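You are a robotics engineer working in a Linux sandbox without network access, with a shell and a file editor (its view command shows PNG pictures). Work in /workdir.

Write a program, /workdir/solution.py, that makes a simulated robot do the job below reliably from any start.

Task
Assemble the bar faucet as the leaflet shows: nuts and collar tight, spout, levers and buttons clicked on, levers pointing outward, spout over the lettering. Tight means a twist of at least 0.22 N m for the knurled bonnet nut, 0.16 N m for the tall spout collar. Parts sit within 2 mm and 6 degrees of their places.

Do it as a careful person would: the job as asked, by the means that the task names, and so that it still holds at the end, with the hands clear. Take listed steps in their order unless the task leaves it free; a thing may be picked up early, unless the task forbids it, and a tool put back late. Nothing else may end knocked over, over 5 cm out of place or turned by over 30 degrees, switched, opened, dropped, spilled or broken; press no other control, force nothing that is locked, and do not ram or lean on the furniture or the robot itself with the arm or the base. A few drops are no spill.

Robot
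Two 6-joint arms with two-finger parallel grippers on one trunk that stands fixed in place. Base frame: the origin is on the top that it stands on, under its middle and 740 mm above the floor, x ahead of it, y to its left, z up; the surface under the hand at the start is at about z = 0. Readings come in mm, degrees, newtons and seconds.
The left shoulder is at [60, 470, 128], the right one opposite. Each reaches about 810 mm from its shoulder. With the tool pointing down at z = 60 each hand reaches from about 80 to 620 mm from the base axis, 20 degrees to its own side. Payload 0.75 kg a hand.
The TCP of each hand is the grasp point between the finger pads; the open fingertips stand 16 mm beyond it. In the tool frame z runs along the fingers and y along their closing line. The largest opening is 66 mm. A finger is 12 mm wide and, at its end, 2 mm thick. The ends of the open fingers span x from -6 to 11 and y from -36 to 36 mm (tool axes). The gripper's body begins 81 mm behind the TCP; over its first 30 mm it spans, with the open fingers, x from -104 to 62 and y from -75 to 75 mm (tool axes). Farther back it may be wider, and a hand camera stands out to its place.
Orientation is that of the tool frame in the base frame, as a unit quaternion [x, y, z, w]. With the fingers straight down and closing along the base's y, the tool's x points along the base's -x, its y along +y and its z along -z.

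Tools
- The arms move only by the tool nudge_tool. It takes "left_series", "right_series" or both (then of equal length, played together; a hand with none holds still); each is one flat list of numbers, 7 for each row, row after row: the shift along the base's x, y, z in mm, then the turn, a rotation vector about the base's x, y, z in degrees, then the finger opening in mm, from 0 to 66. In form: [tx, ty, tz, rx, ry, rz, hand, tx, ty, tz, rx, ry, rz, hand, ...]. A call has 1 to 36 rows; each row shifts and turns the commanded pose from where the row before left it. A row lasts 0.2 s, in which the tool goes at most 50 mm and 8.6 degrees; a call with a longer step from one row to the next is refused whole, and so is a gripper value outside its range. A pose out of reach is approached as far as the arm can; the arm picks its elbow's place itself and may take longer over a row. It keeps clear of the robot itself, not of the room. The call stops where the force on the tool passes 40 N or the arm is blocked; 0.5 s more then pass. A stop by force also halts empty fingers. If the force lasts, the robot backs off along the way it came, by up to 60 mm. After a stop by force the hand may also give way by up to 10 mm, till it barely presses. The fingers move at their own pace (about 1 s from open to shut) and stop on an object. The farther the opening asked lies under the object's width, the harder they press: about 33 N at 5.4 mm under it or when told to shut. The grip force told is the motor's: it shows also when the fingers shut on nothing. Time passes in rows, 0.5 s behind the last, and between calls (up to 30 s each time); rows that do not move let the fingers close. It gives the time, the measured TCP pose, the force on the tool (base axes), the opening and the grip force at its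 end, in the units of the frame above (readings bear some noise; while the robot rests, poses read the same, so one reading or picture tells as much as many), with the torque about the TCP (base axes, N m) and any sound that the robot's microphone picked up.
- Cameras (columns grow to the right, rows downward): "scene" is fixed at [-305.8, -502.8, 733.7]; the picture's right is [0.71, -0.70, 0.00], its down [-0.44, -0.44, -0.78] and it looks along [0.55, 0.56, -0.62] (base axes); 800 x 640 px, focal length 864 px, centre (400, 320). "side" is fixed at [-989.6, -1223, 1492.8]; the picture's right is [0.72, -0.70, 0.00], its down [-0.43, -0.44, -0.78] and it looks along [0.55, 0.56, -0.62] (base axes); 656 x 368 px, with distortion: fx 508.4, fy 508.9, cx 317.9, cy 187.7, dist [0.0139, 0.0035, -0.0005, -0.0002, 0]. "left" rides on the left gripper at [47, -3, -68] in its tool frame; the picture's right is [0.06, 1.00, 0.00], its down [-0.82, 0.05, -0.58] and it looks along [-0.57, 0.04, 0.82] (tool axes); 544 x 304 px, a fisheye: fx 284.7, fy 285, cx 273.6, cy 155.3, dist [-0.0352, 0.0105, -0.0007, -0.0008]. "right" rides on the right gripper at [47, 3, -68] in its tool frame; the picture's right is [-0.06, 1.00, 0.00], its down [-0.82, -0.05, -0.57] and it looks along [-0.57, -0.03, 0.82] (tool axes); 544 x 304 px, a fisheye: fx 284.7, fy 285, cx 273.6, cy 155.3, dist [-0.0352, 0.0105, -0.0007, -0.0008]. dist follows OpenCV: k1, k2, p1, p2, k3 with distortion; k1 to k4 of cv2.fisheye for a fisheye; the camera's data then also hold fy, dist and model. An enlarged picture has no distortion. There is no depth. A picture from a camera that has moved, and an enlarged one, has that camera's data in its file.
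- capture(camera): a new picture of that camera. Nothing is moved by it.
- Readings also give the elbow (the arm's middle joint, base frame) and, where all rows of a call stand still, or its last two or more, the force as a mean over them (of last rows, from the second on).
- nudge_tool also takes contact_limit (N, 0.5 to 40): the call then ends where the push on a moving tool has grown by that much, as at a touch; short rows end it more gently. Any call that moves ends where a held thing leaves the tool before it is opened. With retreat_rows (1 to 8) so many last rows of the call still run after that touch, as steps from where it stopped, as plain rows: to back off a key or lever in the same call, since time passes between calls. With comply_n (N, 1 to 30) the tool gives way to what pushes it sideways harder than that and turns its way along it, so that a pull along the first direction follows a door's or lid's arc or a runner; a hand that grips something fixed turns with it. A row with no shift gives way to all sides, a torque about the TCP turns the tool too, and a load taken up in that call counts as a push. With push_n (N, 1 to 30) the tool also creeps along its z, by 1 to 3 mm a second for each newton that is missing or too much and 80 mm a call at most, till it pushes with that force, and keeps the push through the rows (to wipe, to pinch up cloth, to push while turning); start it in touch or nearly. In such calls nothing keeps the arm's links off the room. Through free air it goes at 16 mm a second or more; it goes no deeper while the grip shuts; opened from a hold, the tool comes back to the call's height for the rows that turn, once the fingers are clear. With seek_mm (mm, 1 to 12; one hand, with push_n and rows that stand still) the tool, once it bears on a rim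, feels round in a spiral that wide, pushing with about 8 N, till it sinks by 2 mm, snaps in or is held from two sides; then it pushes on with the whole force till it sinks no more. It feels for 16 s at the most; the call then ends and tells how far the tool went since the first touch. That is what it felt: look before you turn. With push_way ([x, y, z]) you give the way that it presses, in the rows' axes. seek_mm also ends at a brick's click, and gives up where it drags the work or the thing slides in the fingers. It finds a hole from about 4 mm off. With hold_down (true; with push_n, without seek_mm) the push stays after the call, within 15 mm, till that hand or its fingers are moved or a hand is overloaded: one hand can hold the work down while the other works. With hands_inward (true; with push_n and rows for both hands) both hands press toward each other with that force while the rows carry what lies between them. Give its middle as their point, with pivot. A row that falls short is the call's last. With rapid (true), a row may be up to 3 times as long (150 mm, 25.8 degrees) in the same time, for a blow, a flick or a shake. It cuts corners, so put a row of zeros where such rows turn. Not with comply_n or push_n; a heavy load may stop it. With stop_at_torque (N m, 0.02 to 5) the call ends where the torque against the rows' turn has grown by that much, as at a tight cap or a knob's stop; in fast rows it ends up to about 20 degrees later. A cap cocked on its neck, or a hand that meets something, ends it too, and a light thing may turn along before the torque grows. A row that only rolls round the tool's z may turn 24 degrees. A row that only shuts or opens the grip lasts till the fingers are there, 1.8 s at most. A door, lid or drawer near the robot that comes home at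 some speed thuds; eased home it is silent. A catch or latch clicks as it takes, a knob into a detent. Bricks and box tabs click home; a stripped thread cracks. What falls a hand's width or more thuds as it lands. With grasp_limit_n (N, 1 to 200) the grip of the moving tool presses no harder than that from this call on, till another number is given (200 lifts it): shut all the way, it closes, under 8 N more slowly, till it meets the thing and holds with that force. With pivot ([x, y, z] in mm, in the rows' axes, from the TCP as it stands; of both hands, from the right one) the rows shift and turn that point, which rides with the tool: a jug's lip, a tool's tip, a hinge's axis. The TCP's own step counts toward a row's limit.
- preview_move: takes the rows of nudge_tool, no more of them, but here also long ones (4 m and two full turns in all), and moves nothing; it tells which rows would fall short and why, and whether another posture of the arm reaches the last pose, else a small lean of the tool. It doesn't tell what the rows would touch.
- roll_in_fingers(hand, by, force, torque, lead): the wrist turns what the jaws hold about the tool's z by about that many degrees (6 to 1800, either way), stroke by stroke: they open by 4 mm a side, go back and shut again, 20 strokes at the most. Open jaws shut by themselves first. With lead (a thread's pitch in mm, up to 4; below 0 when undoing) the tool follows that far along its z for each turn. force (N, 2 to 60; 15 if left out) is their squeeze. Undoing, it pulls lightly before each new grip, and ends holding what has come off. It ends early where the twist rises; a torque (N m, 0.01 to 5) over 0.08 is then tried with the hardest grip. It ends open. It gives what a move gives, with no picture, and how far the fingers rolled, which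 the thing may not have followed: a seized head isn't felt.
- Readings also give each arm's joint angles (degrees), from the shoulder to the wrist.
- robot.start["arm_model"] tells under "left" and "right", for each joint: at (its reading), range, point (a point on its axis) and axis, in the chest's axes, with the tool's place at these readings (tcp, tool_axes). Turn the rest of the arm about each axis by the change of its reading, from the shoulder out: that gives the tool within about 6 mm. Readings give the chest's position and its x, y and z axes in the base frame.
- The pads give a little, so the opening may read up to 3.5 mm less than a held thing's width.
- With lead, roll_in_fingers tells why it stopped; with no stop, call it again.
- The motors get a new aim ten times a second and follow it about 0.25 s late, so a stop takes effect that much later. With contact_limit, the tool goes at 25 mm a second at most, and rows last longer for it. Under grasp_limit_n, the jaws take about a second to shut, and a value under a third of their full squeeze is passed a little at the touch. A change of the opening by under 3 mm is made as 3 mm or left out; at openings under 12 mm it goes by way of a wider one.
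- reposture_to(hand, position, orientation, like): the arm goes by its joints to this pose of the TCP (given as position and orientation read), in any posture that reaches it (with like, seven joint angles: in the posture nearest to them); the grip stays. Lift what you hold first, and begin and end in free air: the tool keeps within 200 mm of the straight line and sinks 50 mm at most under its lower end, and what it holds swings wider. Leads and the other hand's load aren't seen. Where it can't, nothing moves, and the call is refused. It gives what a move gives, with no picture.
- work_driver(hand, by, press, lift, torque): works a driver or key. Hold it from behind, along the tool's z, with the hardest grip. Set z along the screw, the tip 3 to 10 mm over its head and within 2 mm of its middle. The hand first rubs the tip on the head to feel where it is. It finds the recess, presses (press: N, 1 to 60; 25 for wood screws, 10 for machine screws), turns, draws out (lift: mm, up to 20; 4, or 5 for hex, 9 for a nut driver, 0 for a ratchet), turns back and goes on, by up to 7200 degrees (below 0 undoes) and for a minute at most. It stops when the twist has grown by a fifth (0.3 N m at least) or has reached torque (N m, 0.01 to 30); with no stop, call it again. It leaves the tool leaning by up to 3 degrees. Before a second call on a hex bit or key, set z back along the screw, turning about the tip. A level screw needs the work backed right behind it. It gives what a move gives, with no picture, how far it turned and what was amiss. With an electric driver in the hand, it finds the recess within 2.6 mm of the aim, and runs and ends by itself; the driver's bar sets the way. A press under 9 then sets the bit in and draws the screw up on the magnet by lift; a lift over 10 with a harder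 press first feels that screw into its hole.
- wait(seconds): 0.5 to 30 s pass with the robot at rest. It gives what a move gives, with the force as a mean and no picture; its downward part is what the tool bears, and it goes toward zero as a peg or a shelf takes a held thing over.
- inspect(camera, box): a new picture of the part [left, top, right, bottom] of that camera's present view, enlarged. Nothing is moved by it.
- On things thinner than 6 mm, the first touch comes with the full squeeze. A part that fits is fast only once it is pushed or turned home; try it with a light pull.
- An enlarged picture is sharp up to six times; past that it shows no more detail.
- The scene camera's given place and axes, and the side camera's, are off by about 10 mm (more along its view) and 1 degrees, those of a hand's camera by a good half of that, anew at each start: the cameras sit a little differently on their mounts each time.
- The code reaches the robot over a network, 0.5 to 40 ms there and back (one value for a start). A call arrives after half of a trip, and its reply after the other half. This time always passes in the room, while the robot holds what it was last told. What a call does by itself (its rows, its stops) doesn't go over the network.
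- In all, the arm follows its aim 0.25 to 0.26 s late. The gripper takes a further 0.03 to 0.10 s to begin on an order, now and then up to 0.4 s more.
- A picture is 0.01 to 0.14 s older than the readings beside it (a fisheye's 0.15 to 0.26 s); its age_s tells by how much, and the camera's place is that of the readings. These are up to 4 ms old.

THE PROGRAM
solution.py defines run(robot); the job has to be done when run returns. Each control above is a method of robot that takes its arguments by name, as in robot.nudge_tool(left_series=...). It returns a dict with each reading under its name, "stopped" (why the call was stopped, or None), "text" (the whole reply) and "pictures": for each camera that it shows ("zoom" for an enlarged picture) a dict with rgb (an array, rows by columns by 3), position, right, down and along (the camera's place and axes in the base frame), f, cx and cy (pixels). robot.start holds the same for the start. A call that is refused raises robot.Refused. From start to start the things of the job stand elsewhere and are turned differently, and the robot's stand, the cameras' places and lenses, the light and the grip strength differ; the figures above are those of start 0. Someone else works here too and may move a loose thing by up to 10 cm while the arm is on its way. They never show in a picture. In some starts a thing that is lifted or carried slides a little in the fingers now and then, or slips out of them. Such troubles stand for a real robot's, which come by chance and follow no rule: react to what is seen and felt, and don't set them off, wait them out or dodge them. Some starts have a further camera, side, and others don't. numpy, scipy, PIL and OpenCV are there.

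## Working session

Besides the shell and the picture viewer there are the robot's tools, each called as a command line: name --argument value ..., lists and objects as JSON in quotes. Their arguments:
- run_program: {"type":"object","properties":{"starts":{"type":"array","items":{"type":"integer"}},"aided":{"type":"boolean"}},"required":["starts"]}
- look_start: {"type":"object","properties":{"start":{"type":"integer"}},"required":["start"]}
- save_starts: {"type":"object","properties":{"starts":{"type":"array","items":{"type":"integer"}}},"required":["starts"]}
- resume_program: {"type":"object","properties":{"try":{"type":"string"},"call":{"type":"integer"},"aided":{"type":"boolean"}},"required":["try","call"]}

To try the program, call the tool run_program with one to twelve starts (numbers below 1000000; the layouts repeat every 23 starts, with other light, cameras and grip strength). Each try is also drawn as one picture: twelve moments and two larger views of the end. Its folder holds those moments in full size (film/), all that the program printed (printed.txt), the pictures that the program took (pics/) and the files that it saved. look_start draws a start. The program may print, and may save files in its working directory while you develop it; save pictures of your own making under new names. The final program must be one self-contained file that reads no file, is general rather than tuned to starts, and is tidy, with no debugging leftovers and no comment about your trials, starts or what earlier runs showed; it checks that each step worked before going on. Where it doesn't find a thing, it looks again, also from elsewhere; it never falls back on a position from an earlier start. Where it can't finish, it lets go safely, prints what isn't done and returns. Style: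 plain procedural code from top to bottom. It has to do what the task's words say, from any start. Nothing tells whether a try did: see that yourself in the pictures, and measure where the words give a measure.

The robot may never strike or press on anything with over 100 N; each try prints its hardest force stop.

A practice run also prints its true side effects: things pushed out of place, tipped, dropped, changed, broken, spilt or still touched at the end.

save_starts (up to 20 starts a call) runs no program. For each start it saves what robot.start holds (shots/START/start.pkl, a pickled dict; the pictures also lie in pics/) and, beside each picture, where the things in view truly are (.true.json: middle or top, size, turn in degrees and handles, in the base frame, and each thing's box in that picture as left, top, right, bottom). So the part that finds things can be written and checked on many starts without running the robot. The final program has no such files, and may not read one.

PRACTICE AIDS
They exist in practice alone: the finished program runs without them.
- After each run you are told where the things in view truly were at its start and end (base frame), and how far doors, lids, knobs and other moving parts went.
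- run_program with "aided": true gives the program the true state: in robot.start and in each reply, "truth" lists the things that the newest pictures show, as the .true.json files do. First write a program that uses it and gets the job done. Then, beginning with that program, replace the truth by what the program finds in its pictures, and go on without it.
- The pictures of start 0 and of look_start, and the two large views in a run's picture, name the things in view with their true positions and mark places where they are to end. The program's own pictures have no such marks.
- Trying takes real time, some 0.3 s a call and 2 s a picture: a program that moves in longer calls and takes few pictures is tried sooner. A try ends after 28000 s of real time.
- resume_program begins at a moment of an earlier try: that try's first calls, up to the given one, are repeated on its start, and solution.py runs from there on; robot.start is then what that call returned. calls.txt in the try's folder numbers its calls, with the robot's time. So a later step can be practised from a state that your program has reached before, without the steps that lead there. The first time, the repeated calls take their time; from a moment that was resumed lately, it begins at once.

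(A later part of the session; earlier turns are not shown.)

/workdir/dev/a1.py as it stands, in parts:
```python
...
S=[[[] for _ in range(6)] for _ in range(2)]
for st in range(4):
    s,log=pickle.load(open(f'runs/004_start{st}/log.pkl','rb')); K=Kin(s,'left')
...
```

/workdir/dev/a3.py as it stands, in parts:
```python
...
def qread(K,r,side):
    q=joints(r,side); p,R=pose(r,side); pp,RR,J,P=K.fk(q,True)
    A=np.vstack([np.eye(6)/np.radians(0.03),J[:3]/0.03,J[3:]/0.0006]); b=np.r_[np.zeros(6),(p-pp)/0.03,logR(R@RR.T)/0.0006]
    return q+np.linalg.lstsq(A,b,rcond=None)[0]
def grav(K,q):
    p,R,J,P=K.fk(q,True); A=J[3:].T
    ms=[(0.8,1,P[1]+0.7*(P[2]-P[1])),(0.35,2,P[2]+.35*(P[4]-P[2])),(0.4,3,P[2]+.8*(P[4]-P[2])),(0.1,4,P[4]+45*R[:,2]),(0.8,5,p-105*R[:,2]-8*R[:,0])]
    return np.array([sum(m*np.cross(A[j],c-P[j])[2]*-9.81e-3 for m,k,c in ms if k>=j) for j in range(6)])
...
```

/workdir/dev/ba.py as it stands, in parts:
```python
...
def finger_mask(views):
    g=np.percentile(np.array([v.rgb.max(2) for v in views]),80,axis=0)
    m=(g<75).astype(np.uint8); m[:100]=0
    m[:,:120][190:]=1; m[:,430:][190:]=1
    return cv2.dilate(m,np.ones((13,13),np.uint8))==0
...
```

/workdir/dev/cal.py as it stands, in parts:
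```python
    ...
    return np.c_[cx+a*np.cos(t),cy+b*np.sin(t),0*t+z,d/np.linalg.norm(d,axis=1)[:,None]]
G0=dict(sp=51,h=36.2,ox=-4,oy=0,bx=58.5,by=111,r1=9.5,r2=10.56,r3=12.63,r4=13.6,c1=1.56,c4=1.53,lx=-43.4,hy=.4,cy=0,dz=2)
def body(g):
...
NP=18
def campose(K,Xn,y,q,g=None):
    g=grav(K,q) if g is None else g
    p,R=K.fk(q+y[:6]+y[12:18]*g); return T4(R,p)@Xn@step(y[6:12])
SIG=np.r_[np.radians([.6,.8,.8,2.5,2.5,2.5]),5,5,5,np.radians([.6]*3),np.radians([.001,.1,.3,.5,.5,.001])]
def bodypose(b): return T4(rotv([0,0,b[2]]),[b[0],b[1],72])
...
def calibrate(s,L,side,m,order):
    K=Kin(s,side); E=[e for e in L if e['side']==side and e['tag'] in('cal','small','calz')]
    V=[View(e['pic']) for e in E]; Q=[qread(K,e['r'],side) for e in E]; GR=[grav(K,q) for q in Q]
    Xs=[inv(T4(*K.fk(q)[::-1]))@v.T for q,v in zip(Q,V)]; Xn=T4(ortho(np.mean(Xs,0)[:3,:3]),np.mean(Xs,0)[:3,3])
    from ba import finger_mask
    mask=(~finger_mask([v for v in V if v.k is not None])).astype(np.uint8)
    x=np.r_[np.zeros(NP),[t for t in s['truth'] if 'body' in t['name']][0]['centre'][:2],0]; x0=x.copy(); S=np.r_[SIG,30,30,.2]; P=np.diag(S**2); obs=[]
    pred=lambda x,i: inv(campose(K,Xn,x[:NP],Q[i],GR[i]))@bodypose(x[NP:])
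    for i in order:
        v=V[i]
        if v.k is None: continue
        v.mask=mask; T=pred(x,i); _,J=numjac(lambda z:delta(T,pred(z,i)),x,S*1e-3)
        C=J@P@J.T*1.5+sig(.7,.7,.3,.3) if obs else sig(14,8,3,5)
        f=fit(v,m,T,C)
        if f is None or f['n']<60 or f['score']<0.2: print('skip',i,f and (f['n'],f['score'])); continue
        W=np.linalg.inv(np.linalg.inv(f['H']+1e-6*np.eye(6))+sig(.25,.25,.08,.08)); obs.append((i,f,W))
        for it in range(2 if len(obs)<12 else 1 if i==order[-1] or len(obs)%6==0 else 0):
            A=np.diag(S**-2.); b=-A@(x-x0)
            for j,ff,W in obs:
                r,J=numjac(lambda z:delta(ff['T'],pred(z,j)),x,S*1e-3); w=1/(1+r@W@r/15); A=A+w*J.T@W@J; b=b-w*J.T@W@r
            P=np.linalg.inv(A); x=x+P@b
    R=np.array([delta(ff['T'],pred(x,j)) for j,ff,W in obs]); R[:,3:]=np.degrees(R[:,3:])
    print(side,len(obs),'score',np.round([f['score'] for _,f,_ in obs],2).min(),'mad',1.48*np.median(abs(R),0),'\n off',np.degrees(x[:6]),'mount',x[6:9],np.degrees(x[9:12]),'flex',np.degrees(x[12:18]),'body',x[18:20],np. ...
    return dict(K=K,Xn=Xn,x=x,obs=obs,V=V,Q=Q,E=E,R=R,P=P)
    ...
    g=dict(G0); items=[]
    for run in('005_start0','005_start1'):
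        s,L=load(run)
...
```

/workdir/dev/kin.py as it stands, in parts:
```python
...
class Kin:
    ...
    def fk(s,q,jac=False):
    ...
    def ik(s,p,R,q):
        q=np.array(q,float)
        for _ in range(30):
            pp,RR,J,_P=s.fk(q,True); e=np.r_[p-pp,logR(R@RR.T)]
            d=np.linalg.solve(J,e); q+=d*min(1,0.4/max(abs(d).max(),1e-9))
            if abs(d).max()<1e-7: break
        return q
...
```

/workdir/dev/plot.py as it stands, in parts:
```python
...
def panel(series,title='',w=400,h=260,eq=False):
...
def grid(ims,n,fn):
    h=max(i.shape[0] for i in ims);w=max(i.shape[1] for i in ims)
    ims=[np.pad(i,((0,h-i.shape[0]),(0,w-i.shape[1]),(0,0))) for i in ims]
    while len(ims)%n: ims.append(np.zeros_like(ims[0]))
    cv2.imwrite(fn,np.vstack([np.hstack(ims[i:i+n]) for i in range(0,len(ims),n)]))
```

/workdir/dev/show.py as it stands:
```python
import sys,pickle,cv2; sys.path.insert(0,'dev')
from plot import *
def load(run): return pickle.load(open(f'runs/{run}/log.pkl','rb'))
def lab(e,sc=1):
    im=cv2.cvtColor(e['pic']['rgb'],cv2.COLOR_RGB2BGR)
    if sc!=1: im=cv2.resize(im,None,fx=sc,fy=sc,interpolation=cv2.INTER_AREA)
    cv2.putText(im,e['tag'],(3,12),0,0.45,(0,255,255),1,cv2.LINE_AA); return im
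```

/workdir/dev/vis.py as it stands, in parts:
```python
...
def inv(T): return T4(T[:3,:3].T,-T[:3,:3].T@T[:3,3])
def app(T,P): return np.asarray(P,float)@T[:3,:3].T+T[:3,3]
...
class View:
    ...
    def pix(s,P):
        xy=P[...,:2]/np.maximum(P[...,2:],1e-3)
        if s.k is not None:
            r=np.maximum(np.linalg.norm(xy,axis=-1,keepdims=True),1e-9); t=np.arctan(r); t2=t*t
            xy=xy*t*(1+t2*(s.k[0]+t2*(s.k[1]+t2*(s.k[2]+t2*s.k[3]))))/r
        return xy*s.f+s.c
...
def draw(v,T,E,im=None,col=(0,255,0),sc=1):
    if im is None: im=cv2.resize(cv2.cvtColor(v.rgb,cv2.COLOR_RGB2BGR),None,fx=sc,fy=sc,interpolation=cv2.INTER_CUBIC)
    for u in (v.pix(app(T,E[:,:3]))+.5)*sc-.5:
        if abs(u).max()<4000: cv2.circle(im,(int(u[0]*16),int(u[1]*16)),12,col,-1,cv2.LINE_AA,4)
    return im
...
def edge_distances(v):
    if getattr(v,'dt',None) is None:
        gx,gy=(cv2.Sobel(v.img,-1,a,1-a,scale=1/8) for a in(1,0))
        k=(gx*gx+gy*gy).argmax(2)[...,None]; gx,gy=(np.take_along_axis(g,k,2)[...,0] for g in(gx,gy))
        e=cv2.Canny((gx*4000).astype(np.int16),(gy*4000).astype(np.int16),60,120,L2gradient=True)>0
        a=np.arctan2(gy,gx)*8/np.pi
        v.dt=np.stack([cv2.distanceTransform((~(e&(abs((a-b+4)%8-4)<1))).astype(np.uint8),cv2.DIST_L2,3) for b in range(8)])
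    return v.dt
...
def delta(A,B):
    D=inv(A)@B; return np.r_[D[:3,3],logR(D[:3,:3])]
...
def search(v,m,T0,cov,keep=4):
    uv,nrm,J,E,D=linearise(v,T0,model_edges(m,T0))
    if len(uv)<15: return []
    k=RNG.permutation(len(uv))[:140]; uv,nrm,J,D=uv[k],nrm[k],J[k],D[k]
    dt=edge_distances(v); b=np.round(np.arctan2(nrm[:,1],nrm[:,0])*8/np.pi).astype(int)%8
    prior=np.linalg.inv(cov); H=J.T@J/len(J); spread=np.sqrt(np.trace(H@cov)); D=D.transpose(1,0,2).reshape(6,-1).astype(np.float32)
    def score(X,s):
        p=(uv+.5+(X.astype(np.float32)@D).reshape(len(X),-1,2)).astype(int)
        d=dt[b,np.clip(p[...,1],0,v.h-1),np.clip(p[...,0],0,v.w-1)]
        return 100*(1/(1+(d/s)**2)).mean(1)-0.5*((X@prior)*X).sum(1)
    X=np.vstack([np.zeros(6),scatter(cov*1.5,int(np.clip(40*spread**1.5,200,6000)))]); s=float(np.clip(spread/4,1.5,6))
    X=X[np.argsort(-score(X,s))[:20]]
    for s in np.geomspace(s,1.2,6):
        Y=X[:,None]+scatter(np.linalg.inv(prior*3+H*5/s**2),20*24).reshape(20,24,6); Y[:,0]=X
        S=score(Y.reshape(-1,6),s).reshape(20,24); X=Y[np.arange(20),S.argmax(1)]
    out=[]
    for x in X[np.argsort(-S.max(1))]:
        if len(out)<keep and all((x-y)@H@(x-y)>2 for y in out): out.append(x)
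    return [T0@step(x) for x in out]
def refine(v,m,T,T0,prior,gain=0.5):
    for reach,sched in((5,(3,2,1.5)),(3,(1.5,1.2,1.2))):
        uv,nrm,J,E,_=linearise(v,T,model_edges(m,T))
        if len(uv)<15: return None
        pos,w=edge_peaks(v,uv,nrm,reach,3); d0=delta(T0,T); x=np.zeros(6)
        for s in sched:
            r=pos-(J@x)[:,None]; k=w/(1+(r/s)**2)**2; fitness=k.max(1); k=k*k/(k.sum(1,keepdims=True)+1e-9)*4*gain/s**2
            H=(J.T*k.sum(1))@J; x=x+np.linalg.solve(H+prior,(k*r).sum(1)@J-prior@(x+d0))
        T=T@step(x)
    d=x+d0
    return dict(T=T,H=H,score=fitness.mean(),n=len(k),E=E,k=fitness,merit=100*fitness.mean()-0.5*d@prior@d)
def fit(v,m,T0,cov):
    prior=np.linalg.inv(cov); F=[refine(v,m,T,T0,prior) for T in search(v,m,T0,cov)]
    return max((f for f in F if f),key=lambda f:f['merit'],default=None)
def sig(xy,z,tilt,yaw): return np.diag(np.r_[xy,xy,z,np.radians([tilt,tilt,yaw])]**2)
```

View /workdir/m0.png

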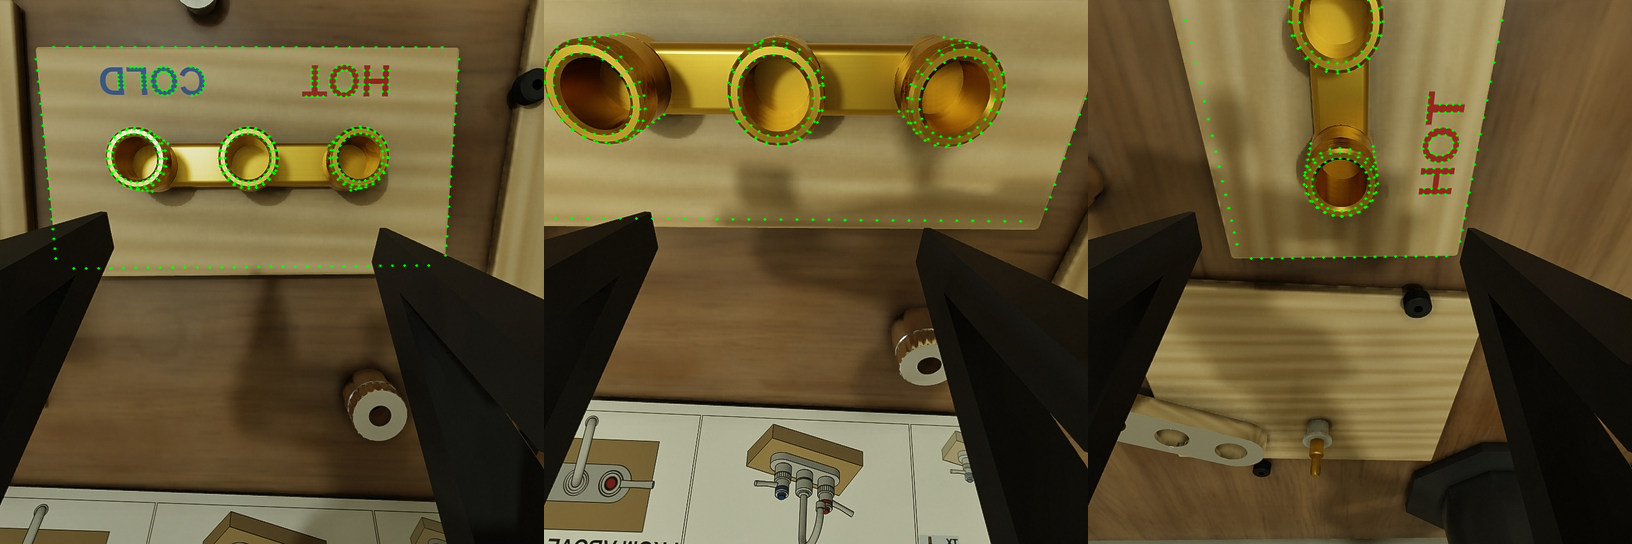

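```bash
cd /workdir; python3 - <<'EOF'
s=open('dev/cal.py').read()
s=s.replace("ox=-4,oy=0,bx=58.5,by=111,","ox=0,oy=0,bx=60.4,by=110.9,").replace("h=36.2","h=36.4").replace("lx=-43.4","lx=-43.3").replace("dz=2)","dz=1.6)")
s=s.replace("from ba import finger_mask\n    mask=(~finger_mask([v for v in V if v.k is not None])).astype(np.uint8)",
"g=np.percentile([v.rgb.max(2) for v in V if v.k is not None],70,axis=0); mask=(g<0.5*np.median(g[:80])).astype(np.uint8); mask[:90]=0; mask[200:]=1; mask=cv2.dilate(mask,np.ones((9,9),np.uint8))")
s=s.replace("sig(14,8,3,5)","sig(20,10,3.5,6)").replace("f['score']<0.2:","f['score']<(0.35 if obs else .48):").replace("print('skip',i,f and (f['n'],f['score'])); continue","print('skip',i,f and round(f['score'],2),end=' '); continue")
s=s.replace("NP=18","NP=19").replace(".5,.5,.001])]",".5,.5,.001]),.02]").replace("x[18:20],np.degrees(x[20])","x[19:21],np.degrees(x[21]),'scale%',x[18]*100,np.sqrt(P[18,18])*100")
s=s.replace("    pred=lambda x,i: inv(campose(K,Xn,x[:NP],Q[i],GR[i]))@bodypose(x[NP:])","    def pred(x,i):\n        T=inv(campose(K,Xn,x[:NP],Q[i],GR[i]))@bodypose(x[NP:]); T[:3,3]/=1+x[18]; return T")
s=s.replace("2 if len(obs)<12 else 1 if i==order[-1] or len(obs)%6==0 else 0","2 if len(obs)<6 or i==order[-1] else 1 if len(obs)<12 or len(obs)%6==0 else 0")
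open('dev/cal.py','w').write(s)
EOF
time python3 dev/cal.py | cut -c1-220 | (head -8; tail -1)
cat > dev/a6.py <<'EOF'
from cal import *
out={}
for run in('006_start0','006_start2','006_start3'):
    s,L=load(run)
    for side in('left','right'):
        c=calibrate(s,L,side,body(G0),[9,10,8,7,11,12]+list(range(13,48))); out[run,side]={k:c[k] for k in('x','Xn','R','P')}
        print(c['R'][-9:].T) if side=='left' else None
pickle.dump(out,open('dev/cal006.pkl','wb'))
EOF
time python3 dev/a6.py
```

```text
left 10 score 0.6 mad [0.19 0.27 0.42 0.15 0.17 0.08] 
 off [-0.01  0.26 -0.95  1.14  0.83 -1.07] mount [ 7.62 -2.41 -6.6 ] [-0.17 -0.05 -0.07] flex [ 0.   -0.02  0.19  0.35  0.31  0.  ] body [243.29   4.85] 2.1468876231166107 scale% 0.4167067984992458 0.40761669671428763
skip 18 0.38 skip 8 0.2 skip 14 0.11 skip 16 0.26 right 6 score 0.46 mad [0.88 2.01 2.55 0.27 0.23 0.46] 
 off [-0.05  0.4   0.22  6.05 -2.02 -0.86] mount [-4.29  2.64 -2.57] [-1.15 -0.31 -0.22] flex [ 0.   -0.15  0.23  0.5   0.08  0.  ] body [242.04  14.48] 5.8528025838312 scale% 1.7244472252761698 0.8932742857030471
skip 6 None skip 4 None skip 8 None skip 2 None skip 10 None skip 12 None skip 14 None skip 20 None left 2 score 0.5 mad [1.25 1.48 2.38 0.8  2.12 0.28] 
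 off [-0.   -0.34  0.2   0.03 -0.13 -0.12] mount [-7.84  2.29 -6.83] [ 0.05 -0.47 -0.21] flex [ 0.   -0.03  0.12  0.01  0.08 -0.  ] body [325.9    3.67] 0.6865085552786494 scale% -1.7385596584341265 1.8334216317991696
right 10 score 0.49 mad [0.22 0.3  0.35 0.11 0.1  0.08] 
 off [-0.04  0.11 -0.26  1.89  0.61 -1.39] mount [-3.44  1.37 -8.1 ] [ 0.36 -0.08 -0.11] flex [ 0.   -0.03  0.07  0.82  0.27 -0.  ] body [323.79   3.49] 2.453505219272873 scale% 0.22009121985794955 0.36399245750846204
skip 13 0.33 skip 16 None skip 35 0.67 left 38 score 0.49 mad [0.27 0.41 0.43 0.13 0.13 0.13] 
 off [-0.01 -0.28 -0.26  1.25  1.02 -0.8 ] mount [ 7.81 -3.6  -6.02] [-0.29 -0.06 -0.1 ] flex [0.   0.03 0.08 0.56 0.44 0.  ] body [242.71   5.69] 2.437191832944245 scale% -0.3587420458492129 0.18332094353544962
[[ 0.36  0.21  0.01 -0.12  0.16  0.11 -0.24  0.24 -0.11]
 [-0.46  0.01  0.15  0.12 -0.11 -0.46  0.21  0.25  0.18]
 [ 0.58  0.01 -0.3  -0.3   0.05 -0.27 -0.47 -0.21 -0.31]
 [-0.07 -0.06 -0.06 -0.07 -0.06 -0.34 -0.09 -0.11 -0.07]
 [ 0.01 -0.02 -0.05 -0.05 -0.07 -0.02 -0.07 -0.06 -0.03]
 [-0.06 -0.08 -0.09 -0.02 -0.09 -0.1  -0.1  -0.02 -0.05]]
skip 10 0.34 skip 8 0.18 skip 7 0.2 skip 11 0.17 skip 12 0.13 skip 13 0.23 skip 14 0.28 skip 15 0.22 skip 16 0.17 skip 17 0.31 skip 19 0.16 skip 20 0.2 skip 21 0.23 skip 22 0.2 skip 23 0.41 skip 24 0.2 skip 25 0.39 skip 26 0.3 skip 27 0.2 skip 28 0.17 skip 29 0.16 skip 30 0.44 skip 31 0.15 skip 33 0.12 skip 34 0.26 skip 35 0.21 skip 36 0.32 skip 37 0.59 skip 39 0.15 skip 40 0.22 skip 41 0.18 skip 42 0.18 skip 43 0.17 skip 44 0.18 skip 45 0.17 skip 46 0.16 skip 47 0.17 right 4 score 0.38 mad [1.31 0.11 1.66 0.26 0.52 0.11] 
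 off [-0.07 -0.18 -1.39 -0.58  3.24 -5.1 ] mount [-3.24 -1.77 -5.97] [2.16 1.55 0.78] flex [ 0.    0.17 -0.24 -0.26  0.18 -0.  ] body [237.81  10.8 ] 11.010760729971055 scale% 6.3462475863944805 1.4007054877908223
skip 9 None skip 10 None skip 8 0.39 skip 7 0.4 skip 11 0.65 skip 13 0.73 skip 16 None skip 35 0.59 left 33 score 0.44 mad [0.26 0.22 0.21 0.12 0.15 0.06] 
 off [-0.01 -0.09 -0.18  1.46 -0.47 -3.43] mount [-1.24  2.2  10.17] [-1.02 -0.37  0.  ] flex [ 0.   -0.    0.04  0.36  0.13 -0.  ] body [274.01 -43.12] 0.027006531801844497 scale% -0.22633030551976263 0.23666956530556185
[[ 0.34  0.07  0.   -0.06 -0.02 -0.02 -0.16 -0.02 -0.2 ]
 [-0.07  0.2   0.18  0.08 -0.05 -0.34  0.08  0.15 -0.08]
 [ 0.31 -0.08 -0.53 -0.21 -0.04  0.09 -0.25 -0.3  -0.14]
 [-0.01  0.    0.03 -0.05 -0.   -0.06  0.02  0.13  0.01]
 [ 0.01 -0.03 -0.12 -0.01  0.01 -0.02 -0.06 -0.11  0.01]
 [-0.    0.02  0.01 -0.04 -0.04 -0.01  0.   -0.01 -0.04]]
skip 18 0.68 skip 25 0.75 skip 30 0.65 skip 37 0.89 right 37 score 0.47 mad [0.27 0.61 0.35 0.11 0.13 0.13] 
 off [ 0.01  0.2   0.07 -0.16 -0.17 -1.06] mount [-13.52   3.52   1.48] [0.05 0.76 0.66] flex [ 0.    0.   -0.14  0.52  0.17  0.  ] body [277.7  -40.34] -0.19639024894633458 scale% -0.328647992410029 0.16041492009395583
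skip 9 0.71 skip 10 None skip 11 None skip 13 None skip 16 None skip 35 0.74 left 35 score 0.56 mad [0.22 0.25 0.25 0.07 0.09 0.11] 
 off [ 0.01  0.1  -0.09  0.41 -1.08  0.84] mount [ 0.21 -1.93  4.26] [-0.17 -0.06 -0.1 ] flex [ 0.    0.01 -0.01  0.16  0.35 -0.  ] body [309.15   0.37] 0.3114182478664909 scale% -0.6143326861532203 0.18642384357745095
[[ 0.04  0.13 -0.14  0.06  0.5   0.    0.11  0.24 -0.74]
 [-0.12 -0.01 -0.13  0.21  0.15  0.    0.14  0.03  0.21]
 [ 0.15  0.09 -0.15 -0.18  0.16 -0.12 -0.26 -0.17 -0.82]
 [ 0.08  0.01 -0.03  0.02 -0.   -0.17  0.   -0.01  0.12]
 [ 0.   -0.04 -0.05 -0.07 -0.06 -0.05 -0.09 -0.06 -0.03]
 [-0.07 -0.03 -0.04 -0.04 -0.06 -0.01 -0.03 -0.03 -0.09]]
skip 23 0.48 skip 25 0.61 skip 26 0.57 skip 30 0.55 skip 37 0.85 right 36 score 0.41 mad [0.36 0.46 0.48 0.13 0.13 0.15] 
 off [ 0.03  0.05 -0.48 -0.74 -2.24 -2.66] mount [ 8.13 -2.09  3.  ] [ 0.67  0.24 -0.14] flex [ 0.    0.    0.19  0.19 -0.28  0.  ] body [315.71  -0.21] 0.1999589913962038 scale% 0.21411328918800712 0.19070365841830314
real	0m12.535s
user	0m13.141s
sys	0m0.427s

real	0m16.598s
user	0m18.613s
sys	0m0.466s
```

```bash
cd /workdir
cat > dev/a7.py <<'EOF'
from cal import *
ims=[]
for run,side,i in(('005_start0','right',18),('005_start0','right',19),('005_start1','left',19),('005_start0','right',7)):
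    s,L=load(run); E=[e for e in L if e['side']==side and e['tag'] in('cal','small','calz')]
    v=View(E[i]['pic']); c=[t for t in s['truth'] if 'body' in t['name']][0]['centre']
    T=inv(v.T)@bodypose([c[0],c[1],0]); m=body(G0)
    v.mask=(v.rgb.max(2)<30).astype(np.uint8)
    for k in range(6):
        t=time.time(); f=fit(v,m,T,sig(20,10,3.5,6)); print(run,side,i,round(f['score'],2),f['n'],delta(T,f['T'])*[1,1,1,57,57,57],round(time.time()-t,2))
    im=draw(v,f['T'],f['E']); im[edge_distances(v).min(0)==0]=(255,0,255); ims.append(im)
grid(ims[:3],3,'m0.png')
EOF
python3 dev/a7.py
```

```text
005_start0 right 18 0.38 423 [ -1.22 -22.25 -24.69  -6.83  -0.48   5.06] 0.08
005_start0 right 18 0.4 423 [ -1.78 -22.58 -24.55  -6.71  -1.01   5.23] 0.03
005_start0 right 18 0.37 426 [ -0.85 -22.14 -25.53  -7.3   -0.09   4.75] 0.04
005_start0 right 18 0.44 424 [ -2.09 -23.95 -30.04  -5.3    0.73   4.9 ] 0.03
005_start0 right 18 0.6 423 [ -2.13 -23.74 -29.89  -7.79   0.42   5.35] 0.04
005_start0 right 18 0.39 426 [ -1.84 -23.92 -27.42  -4.38  -0.04   4.52] 0.04
005_start0 right 19 0.26 432 [ -0.1  -21.69 -20.79   5.68  -0.31   0.44] 0.08
005_start0 right 19 0.29 433 [ -1.65 -21.75 -25.18  -6.16  -0.53   4.55] 0.03
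005_start0 right 19 0.31 432 [ -2.28 -21.18 -26.56  -7.23  -0.74   4.93] 0.03
005_start0 right 19 0.28 433 [ -1.12 -22.77 -24.79  -4.55   0.46   4.54] 0.03
005_start0 right 19 0.35 435 [ -2.1  -23.33 -27.34  -5.48  -0.32   4.38] 0.03
005_start0 right 19 0.3 437 [ -2.96 -21.11 -25.89  -7.63  -1.6    5.13] 0.03Traceback (most recent call last):
  File "/workdir/dev/a7.py", line 9, in <module>
    t=time.time(); f=fit(v,m,T,sig(20,10,3.5,6)); print(run,side,i,round(f['score'],2),f['n'],delta(T,f['T'])*[1,1,1,57,57,57],round(time.time()-t,2))
                                                                         ~^^^^^^^^^
TypeError: 'NoneType' object is not subscriptable
```

View /workdir/m0.png

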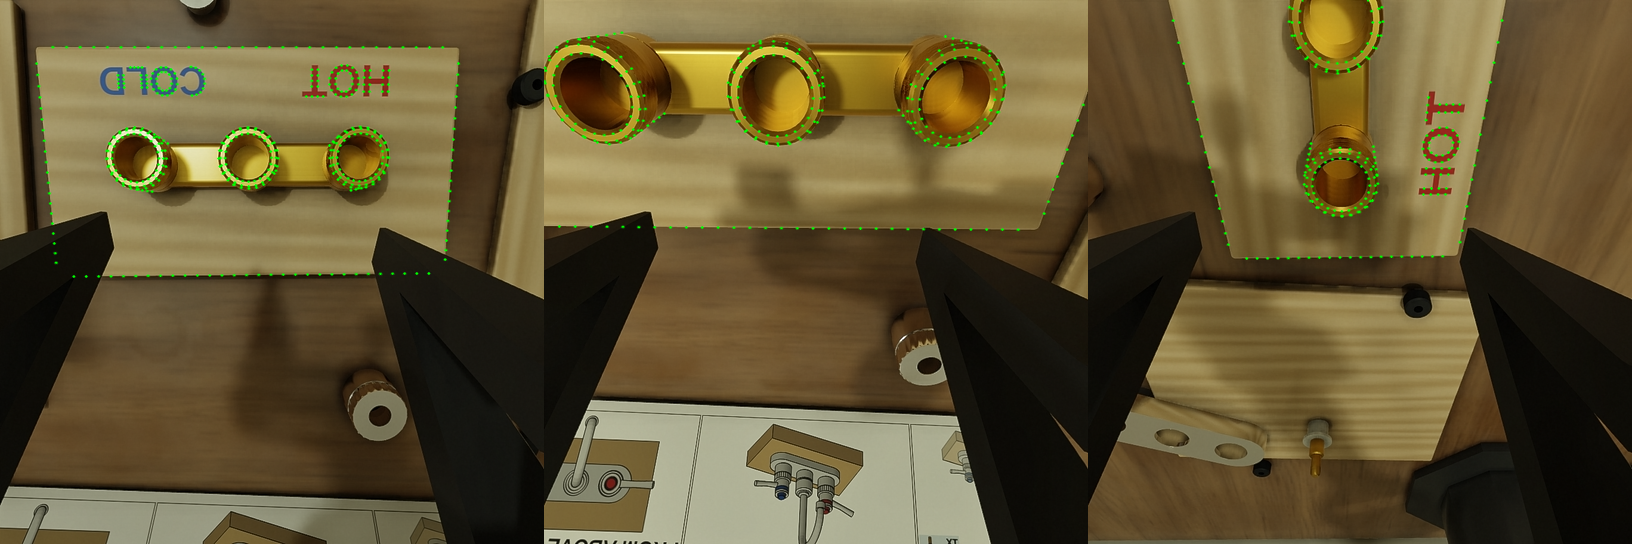

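```bash
cd /workdir; python3 - <<'EOF'
s=open('dev/vis.py').read()
s=s.replace("uv,nrm,J,D=uv[k],nrm[k],J[k],D[k]","nrm,J,P=nrm[k],J[k],E[k,:3].astype(np.float32)")
s=s.replace("; D=D.transpose(1,0,2).reshape(6,-1).astype(np.float32)","")
s=s.replace("        p=(uv+.5+(X.astype(np.float32)@D).reshape(len(X),-1,2)).astype(int)\n","        R=(T0[:3,:3]@Rot.from_rotvec(X[:,3:]).as_matrix()).astype(np.float32)\n        p=(v.pix(P@R.transpose(0,2,1)+app(T0,X[:,:3]).astype(np.float32)[:,None])+.5).astype(int)\n")
s=s.replace("geomspace(s,1.2,6)","geomspace(s,1.2,int(5+s))")
s=s.replace("for reach,sched in((5,(3,2,1.5)),","for reach,sched in((6,(4,3,2,1.5)),")
open('dev/vis.py','w').write(s)
s=open('dev/a7.py').read()
s=s.replace("        t=time.time(); f=fit(v,m,T,sig(20,10,3.5,6)); print","        t=time.time(); f=fit(v,m,T,sig(20,15,4,6)) or dict(score=0,n=0,T=T,E=m['edges']); print").replace("range(6)","range(4)").replace("im[edge_d","im[:,:][edge_d")
open('dev/a7.py','w').write(s)
EOF
python3 dev/a7.py
```

```text
005_start0 right 18 0.65 425 [ -2.04 -23.95 -30.07  -7.67   0.54   5.32] 0.19
005_start0 right 18 0.65 425 [ -2.08 -23.92 -30.07  -7.7    0.5    5.31] 0.12
005_start0 right 18 0.65 425 [ -2.05 -23.94 -30.08  -7.69   0.54   5.31] 0.12
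005_start0 right 18 0.65 425 [ -2.04 -23.94 -30.09  -7.68   0.55   5.31] 0.12
005_start0 right 19 0.71 435 [ -2.44 -24.46 -31.25  -7.91   0.56   5.04] 0.13
005_start0 right 19 0.72 435 [ -2.45 -24.46 -31.25  -7.91   0.55   5.04] 0.08
005_start0 right 19 0.72 435 [ -2.44 -24.46 -31.24  -7.91   0.56   5.04] 0.08
005_start0 right 19 0.72 435 [ -2.44 -24.46 -31.26  -7.91   0.56   5.04] 0.08
005_start1 left 19 0 0 [0. 0. 0. 0. 0. 0.] 0.0
005_start1 left 19 0 0 [0. 0. 0. 0. 0. 0.] 0.0
005_start1 left 19 0 0 [0. 0. 0. 0. 0. 0.] 0.0
005_start1 left 19 0 0 [0. 0. 0. 0. 0. 0.] 0.0
005_start0 right 7 0.61 283 [10.71 -2.58 -9.04 -4.01 -3.23  5.8 ] 0.12
005_start0 right 7 0.61 283 [10.71 -2.58 -9.04 -4.01 -3.23  5.8 ] 0.08
005_start0 right 7 0.61 283 [10.71 -2.58 -9.04 -4.01 -3.23  5.8 ] 0.08
005_start0 right 7 0.61 283 [10.71 -2.57 -9.04 -4.01 -3.23  5.8 ] 0.07
```

View /workdir/m0.png

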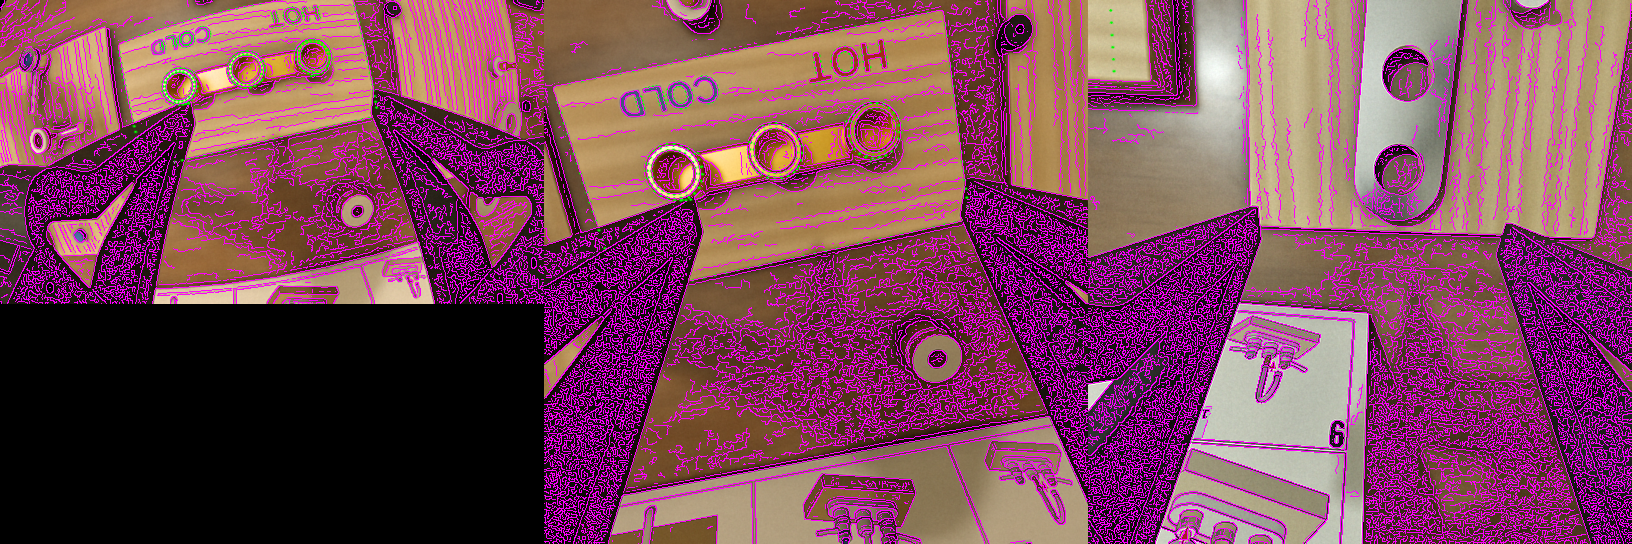

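```bash
cd /workdir; cat > dev/a8.py <<'EOF'
from cal import *
s,L=load('005_start1'); last=None
for e in L:
    if e['side']=='left' and (last is None or (e['cmd'][0]!=last).any()):
        last=e['cmd'][0]; print(e['tag'],e['cmd'][0],np.array(e['r']['left_position'])-e['cmd'][0],e['r']['right_position'],e['r']['time_s'],e['r']['stopped'],[k for k in e['r'] if not k.startswith(('left','right','chest','time','stopped','truth'))])
EOF
python3 dev/a8.py | head -18
cat > dev/a9.py <<'EOF'
from cal import *
S=[[] for _ in range(6)]
for run in('006_start0','006_start2','006_start3'):
    s,L=load(run)
    for side in('left','right'):
        K=Kin(s,side); E=[e for e in L if e['side']==side]; Q=np.array([qread(K,e['r'],side) for e in E]); C=np.array([K.ik(*e['cmd'],q) for e,q in zip(E,Q)])
        for j in range(6): S[j].append((np.clip(np.degrees(np.diff(C[:,j])),-12,12),np.degrees(C-Q)[1:,j],0))
grid([panel(S[j],f'j{j} cmd-q vs step',500,300) for j in range(6)],3,'m0.png')
EOF
python3 dev/a9.py
```

```text
scene brass tap body [250. 300. 260.] [ 4.6 -2.6  2.5] [251.9, -245.6, 300.1] 3.1 None []
hi valve cartridge [320. 307. 170.] [-1.1  0.1  8.1] [251.5, -247.6, 300.1] 19.9 None []
valve cartridge [340. 307.  78.] [-1.   0.   8.3] [251.4, -247.7, 300.1] 21.5 None []
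hi seat seal [206.  30. 170.] [-0.2  2.4  2.2] [251.2, -247.9, 300.2] 25.2 None []
seat seal [226.  30.  40.] [-3.2  0.4  6. ] [251.2, -248.0, 300.3] 27.2 None []
hi chrome deck cover [370. 246. 170.] [-0.2 -0.7 -5.1] [251.1, -247.8, 300.8] 31.0 None []
chrome deck cover [390. 246.  68.] [-1.2  0.   7.8] [251.0, -247.9, 300.9] 32.7 None []
hi knurled bonnet nut [ 172. -284.  170.] [ 87.1 235.   -0.3] [250.9, -248.0, 301.0] 36.7 None []
knurled bonnet nut [ 192. -284.   61.] [ 82.5 236.6  -8.5] [250.9, -248.1, 301.1] 38.4 None []
cal [370.  -1. 220.] [ 86.7 232.9 -13.4] [250.8, -248.2, 301.3] 42.4 None []
cal [370.  -1. 150.] [ 85.7 234.   -5.1] [250.8, -248.2, 301.3] 43.6 None []
cal [360.  49. 120.] [ 85.4 234.   -8. ] [250.8, -248.4, 301.6] 44.9 None []
cal [360.  -1. 120.] [ 83.4 237.6   2. ] [250.8, -248.5, 301.6] 46.1 None []
cal [360. -51. 120.] [ 84.  237.4   0.3] [250.8, -248.5, 301.7] 47.3 None []
cal [350.  -1. 150.] [ 85.8 231.7  -9.7] [250.8, -248.5, 301.8] 49.3 None []
cal [330.  39. 150.] [ 86.6 233.1  -6. ] [250.7, -248.6, 301.9] 51.4 None []
cal [330. -41. 150.] [ 85.1 236.9   1.2] [250.7, -248.7, 302.0] 56.8 None []
cal [350.  -1. 150.] [ 85.  232.   -9.1] [250.6, -248.7, 302.1] 58.8 None []
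```

View /workdir/m0.png

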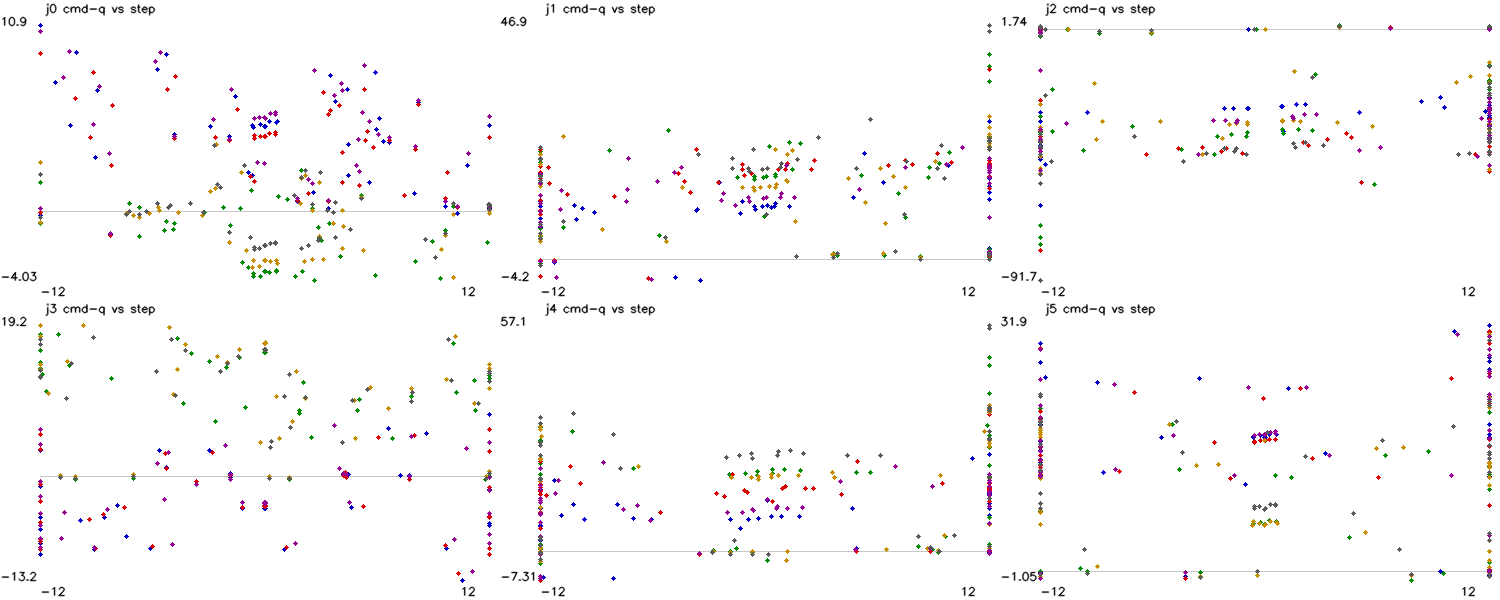

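```bash
cd /workdir; cat > dev/a8.py <<'EOF'
from cal import *
s,L=load('006_start0'); base=set(L[0]['r']); n=0
for side in('left','right'):
  last=np.zeros(3)
  for i,e in enumerate([e for e in L if e['side']==side]):
    d=np.array(e['r'][side+'_position'])-e['cmd'][0]
    ex={k:v for k,v in e['r'].items() if k not in base}
    if np.linalg.norm((d-last)[:2])>12 or ex: print(side,i,e['cmd'][0],d,e['r'][side+'_joint angles'],ex)
    last=d
print(base)
EOF
python3 dev/a8.py | cut -c1-420 | head -20
```

```text
left 7 [370.   100.   195.24] [-17.     3.8   -0.04] [42.6, 44.3, 0.0, 33.9, 25.7, 125.1, 50.9] {'left hand out of reach, approached as far as the arm can': 'row 3 (row 3: joint 5 at its end (1 is at the shoulder); short by 16.0 mm and 2.0 degrees)'}
left 8 [370.     0.   256.55] [-16.5   97.5  -57.55] [43.1, 45.4, 0.0, 30.7, 26.1, 125.6, 53.2] {'left hand out of reach, approached as far as the arm can': 'row 1 (row 1: joint 5 at its end (1 is at the shoulder); short by 30.0 mm and 4.0 degrees)'}
right 0 [ 300. -330.  270.] [-1.7 -0.7  3.6] [28.1, 2.5, 0.0, 83.0, 3.6, 123.2, 5.3] {"right joints allow a turn about the tool's z of": [170.0, -180.0]}
right 1 [ 380. -300.  270.] [-2.8  1.2  3. ] [21.5, 15.9, 0.0, 64.0, 14.7, 122.5, 34.1] {"right joints allow a turn about the tool's z of": [140.0, -210.0]}
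right 2 [ 380. -200.  270.] [-1.2 -2.2  2.3] [34.0, 24.0, 0.0, 50.0, 14.8, 120.3, 46.0] {"right joints allow a turn about the tool's z of": [120.0, -220.0]}
right 3 [ 280. -220.  270.] [ 3.1  2.3 -1.5] [44.0, 1.1, 0.0, 81.7, 7.8, 105.0, 45.5] {"right joints allow a turn about the tool's z of": [130.0, -220.0]}
right 4 [ 200. -200.  270.] [2.5 1.3 9.6] [46.7, 1.4, 0.0, 84.6, 27.0, 114.4, 54.4] {"right joints allow a turn about the tool's z of": [120.0, -230.0]}
right 5 [ 200.   -100.    195.69] [-0.6  -4.5   2.21] [61.1, 14.8, 0.0, 78.8, 16.2, 100.0, 50.0] {"right joints allow a turn about the tool's z of": [120.0, -220.0]}
right 6 [ 290.   -110.    188.84] [-3.1  -4.5   2.66] [54.5, 18.4, 0.0, 72.7, 6.3, 97.5, 34.7] {"right joints allow a turn about the tool's z of": [140.0, -210.0]}
right 7 [ 370.   -100.    197.32] [ 0.4  -2.5   4.68] [47.0, 40.1, 0.0, 35.5, 7.7, 118.5, 25.2] {"right joints allow a turn about the tool's z of": [150.0, -200.0]}
right 8 [370.     0.   246.41] [  1.6  -93.9  -47.91] [47.0, 47.7, 0.0, 22.4, 10.1, 126.1, 29.3] {'right hand out of reach, approached as far as the arm can': 'row 1 (row 1: joint 5 at its end (1 is at the shoulder); short by 27.0 mm and 5.0 degrees)', "right joints allow a turn about the tool's z of": [140.0, -200.0]}
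right 9 [290.     0.   226.73] [ -1.6  -93.2  -53.73] [53.6, 26.0, 0.0, 65.6, 11.7, 101.9, 44.6] {"right joints allow a turn about the tool's z of": [130.0, -220.0]}
right 10 [220.     0.   172.38] [ -1.2  -91.1  -50.18] [65.3, 17.9, 0.0, 86.8, 4.0, 83.5, 50.2] {"right joints allow a turn about the tool's z of": [120.0, -220.0]}
right 11 [230.    70.   212.94] [ -3.5  -93.4  -45.64] [68.7, 28.0, 0.0, 61.8, 2.2, 95.0, 70.5] {"right joints allow a turn about the tool's z of": [100.0, -240.0]}
right 12 [330.    70.   220.58] [-13.6  -90.7  -46.58] [55.8, 53.6, 0.0, 15.5, 13.7, 122.3, 51.9] {'right hand out of reach, approached as far as the arm can': 'row 3 (row 3: joint 5 at its end (1 is at the shoulder); short by 7.0 mm and 1.0 degrees)', "right joints allow a turn about the tool's z of": [120.0, -220.0]}
right 13 [258.48  32.56 164.12] [-12.88 -96.06 -55.62] [65.9, 24.0, 0.0, 79.5, -0.9, 82.6, 35.7] {"right joints allow a turn about the tool's z of": [140.0, -210.0]}
right 14 [242.25 -39.73 187.59] [-10.05 -92.97 -49.79] [67.9, 0.8, 0.0, 107.5, -10.5, 63.7, 17.2] {"right joints allow a turn about the tool's z of": [150.0, -190.0]}
right 15 [248.69  19.27 127.2 ] [-10.89 -99.37 -42.4 ] [71.7, 10.9, 0.0, 106.3, -17.2, 51.0, 27.3] {"right joints allow a turn about the tool's z of": [140.0, -200.0]}
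right 16 [249.93 -30.56 186.88] [-14.03 -95.64 -55.38] [64.7, 10.1, 0.0, 95.9, -3.6, 78.0, 24.9] {"right joints allow a turn about the tool's z of": [150.0, -200.0]}
right 17 [237.32  30.91 142.96] [-10.12 -97.11 -42.46] [76.6, 18.0, 0.0, 92.9, -21.5, 69.9, 67.0] {"right joints allow a turn about the tool's z of": [100.0, -240.0]}
```

```bash
cd /workdir
cat > dev/a8.py <<'EOF'
from cal import *
s,log=pickle.load(open(f'runs/004_start3/log.pkl','rb')); K=Kin(s,'left')
for tag,qc,r in log[0:1]+log[14:56]:
    q=qread(K,r,'left'); pp,RR,J,P=K.fk(q,True)
    F=np.array(r['left_ft_force']); T=np.array(r['left_wrist_torque'])
    tau=np.array([np.cross(J[3:,i],P[4]-P[i])@F/1000+J[3:,i]@T for i in range(6)])
    print(tag,np.degrees(qc[[1,2,4]]),np.degrees(qc-q),tau[[0,1,2,4]])
print(grav(K,q))
EOF
python3 dev/a8.py
```

```text
to [30.47 66.55 83.  ] [ 0.13  0.89  0.04  0.15 -0.32  0.12] [-0.3  -2.03 -1.59  0.4 ]
0 [30.47 66.55 83.  ] [-0.33  0.78 -1.19  0.22  0.48 -0.07] [ 0.43 -1.49  0.55 -0.39]
0 [30.47 66.55 83.  ] [-0.17  0.78 -1.19  0.23  0.48 -0.06] [ 0.18 -0.68 -0.36 -0.22]
0 [30.47 66.55 83.  ] [-0.02  0.78 -1.19  0.23  0.48 -0.17] [-0.3  -0.77 -0.08 -0.2 ]
0 [30.47 66.55 83.  ] [-0.01  0.79 -1.21  0.21  0.52 -0.39] [-0.45 -0.67  0.14 -0.23]
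1 [30.87 66.55 83.  ] [-0.06  1.18 -1.75  0.26  0.89 -0.42] [-0.2  -0.41 -1.15  0.32]
1 [31.27 66.55 83.  ] [-0.06  1.56 -1.75  0.22  0.88 -0.2 ] [-0.4  -1.95  0.34 -0.44]
1 [31.67 66.55 83.  ] [-0.14  1.83 -1.87  0.24  1.1  -0.24] [-0.5  -1.8  -1.48  0.43]
1 [32.07 66.55 83.  ] [-0.16  1.69 -1.89  0.27  1.05 -0.25] [-0.3  -2.18  0.08 -0.17]
1 [32.47 66.55 83.  ] [-0.17  1.39 -1.64  0.27  0.71 -0.26] [-0.03 -1.87  1.82 -0.43]
1 [32.87 66.55 83.  ] [-0.18  1.53 -1.65  0.23  0.67 -0.26] [-0.48 -1.81  0.82 -0.03]
1 [33.27 66.55 83.  ] [-0.18  1.78 -1.63  0.25  0.71 -0.26] [-0.6  -2.06 -1.26  0.44]
1 [32.87 66.55 83.  ] [-0.18  1.36 -1.66  0.25  0.72 -0.26] [ 0.21 -1.08  0.35  0.13]
1 [32.47 66.55 83.  ] [-0.18  0.94 -1.63  0.24  0.62 -0.26] [-0.29 -0.74  1.59 -0.41]
1 [32.07 66.55 83.  ] [-0.2   0.54 -1.61  0.33  0.58 -0.27] [-0.58  0.1   0.58 -0.32]
1 [31.67 66.55 83.  ] [-0.21  0.15 -1.69  0.24  0.78 -0.27] [ 0.11  1.6   0.67 -0.28]
1 [31.27 66.55 83.  ] [-0.19 -0.24 -1.68  0.37  0.76 -0.28] [-0.31  2.58 -1.14  0.38]
1 [30.87 66.55 83.  ] [-0.17 -0.61 -1.68  0.26  0.75 -0.26] [-0.02  3.76  0.14  0.37]
1 [30.47 66.55 83.  ] [-0.16 -0.97 -1.35  0.28  0.52 -0.25] [-0.08  3.    1.79 -0.44]
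1 [30.07 66.55 83.  ] [-0.2  -1.03 -1.26  0.28  0.5  -0.27] [-0.32  3.72  1.21  0.14]
1 [29.67 66.55 83.  ] [-0.15 -0.79 -1.34  0.25  0.68 -0.25] [ 0.12  3.81 -0.35  0.45]
1 [30.07 66.55 83.  ] [-0.16 -0.41 -1.26  0.22  0.69 -0.25] [ 0.03  1.96  0.78 -0.03]
1 [30.47 66.55 83.  ] [-0.19  0.02 -1.29  0.31  0.74 -0.27] [-0.93  1.12  0.    0.05]
1 [30.87 66.55 83.  ] [-0.21  0.43 -1.35  0.17  0.8  -0.27] [-0.41  0.71 -1.21  0.29]
2 [30.87 66.75 83.  ] [-0.21  0.45 -1.49  0.23  0.79 -0.27] [ 0.05  1.09 -1.46  0.43]
2 [30.87 66.95 83.  ] [-0.22  0.44 -1.36  0.35  0.89 -0.28] [ 0.21  0.59 -0.74 -0.14]
2 [30.87 67.15 83.  ] [-0.23  0.46 -1.42  0.32  0.93 -0.29] [-0.5   1.38 -1.47  0.23]
2 [30.87 67.35 83.  ] [-0.21  0.46 -1.44  0.35  0.91 -0.23] [-0.19  1.33 -1.4   0.16]
2 [30.87 67.55 83.  ] [-0.26  0.48 -1.28  0.24  0.58 -0.24] [ 0.65  0.46  1.45 -0.42]
2 [30.87 67.75 83.  ] [-0.24  0.48 -1.05  0.25  0.37 -0.24] [ 0.14 -0.02 -0.1   0.02]
2 [30.87 67.55 83.  ] [-0.24  0.47 -1.21  0.25  0.32 -0.24] [ 0.35  0.    0.46 -0.28]
2 [30.87 67.35 83.  ] [-0.24  0.49 -1.42  0.39  0.34 -0.25] [ 0.3   0.76 -0.1   0.45]
2 [30.87 67.15 83.  ] [-0.23  0.45 -1.44  0.37  0.33 -0.24] [-0.08  0.29  1.8  -0.23]
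2 [30.87 66.95 83.  ] [-0.22  0.46 -1.63  0.24  0.34 -0.17] [0.22 0.46 1.72 0.04]
2 [30.87 66.75 83.  ] [-0.25  0.45 -1.24  0.24  0.22 -0.18] [ 0.1   0.41  1.94 -0.34]
2 [30.87 66.55 83.  ] [-0.25  0.46 -1.41  0.37  0.2  -0.19] [-0.11  0.11  1.59  0.27]
2 [30.87 66.35 83.  ] [-0.14  0.48 -1.63  0.22  0.36 -0.08] [0.38 0.23 1.77 0.03]
2 [30.87 66.15 83.  ] [-0.17  0.51 -1.65  0.32  0.38 -0.05] [0.19 0.52 1.53 0.17]
2 [30.87 66.35 83.  ] [-0.17  0.49 -1.4   0.37  0.36 -0.05] [-0.44  0.77  0.34  0.46]
2 [30.87 66.55 83.  ] [-0.13  0.5  -1.33  0.33  0.71 -0.03] [-0.23  1.25 -1.24  0.47]
2 [30.87 66.75 83.  ] [-0.16  0.47 -1.68  0.35  1.02 -0.05] [-0.07  1.24 -1.19  0.18]
3 [30.87 66.75 83.  ] [-0.16  0.53 -1.76  0.44  0.99 -0.07] [-0.21  1.3   0.2  -0.32]
3 [30.87 66.75 83.  ] [-0.18  0.5  -1.72  0.63  0.92 -0.07] [-0.06  0.18  1.45 -0.46]
[ 0.    8.32  3.92  0.05  0.02 -0.  ]
```

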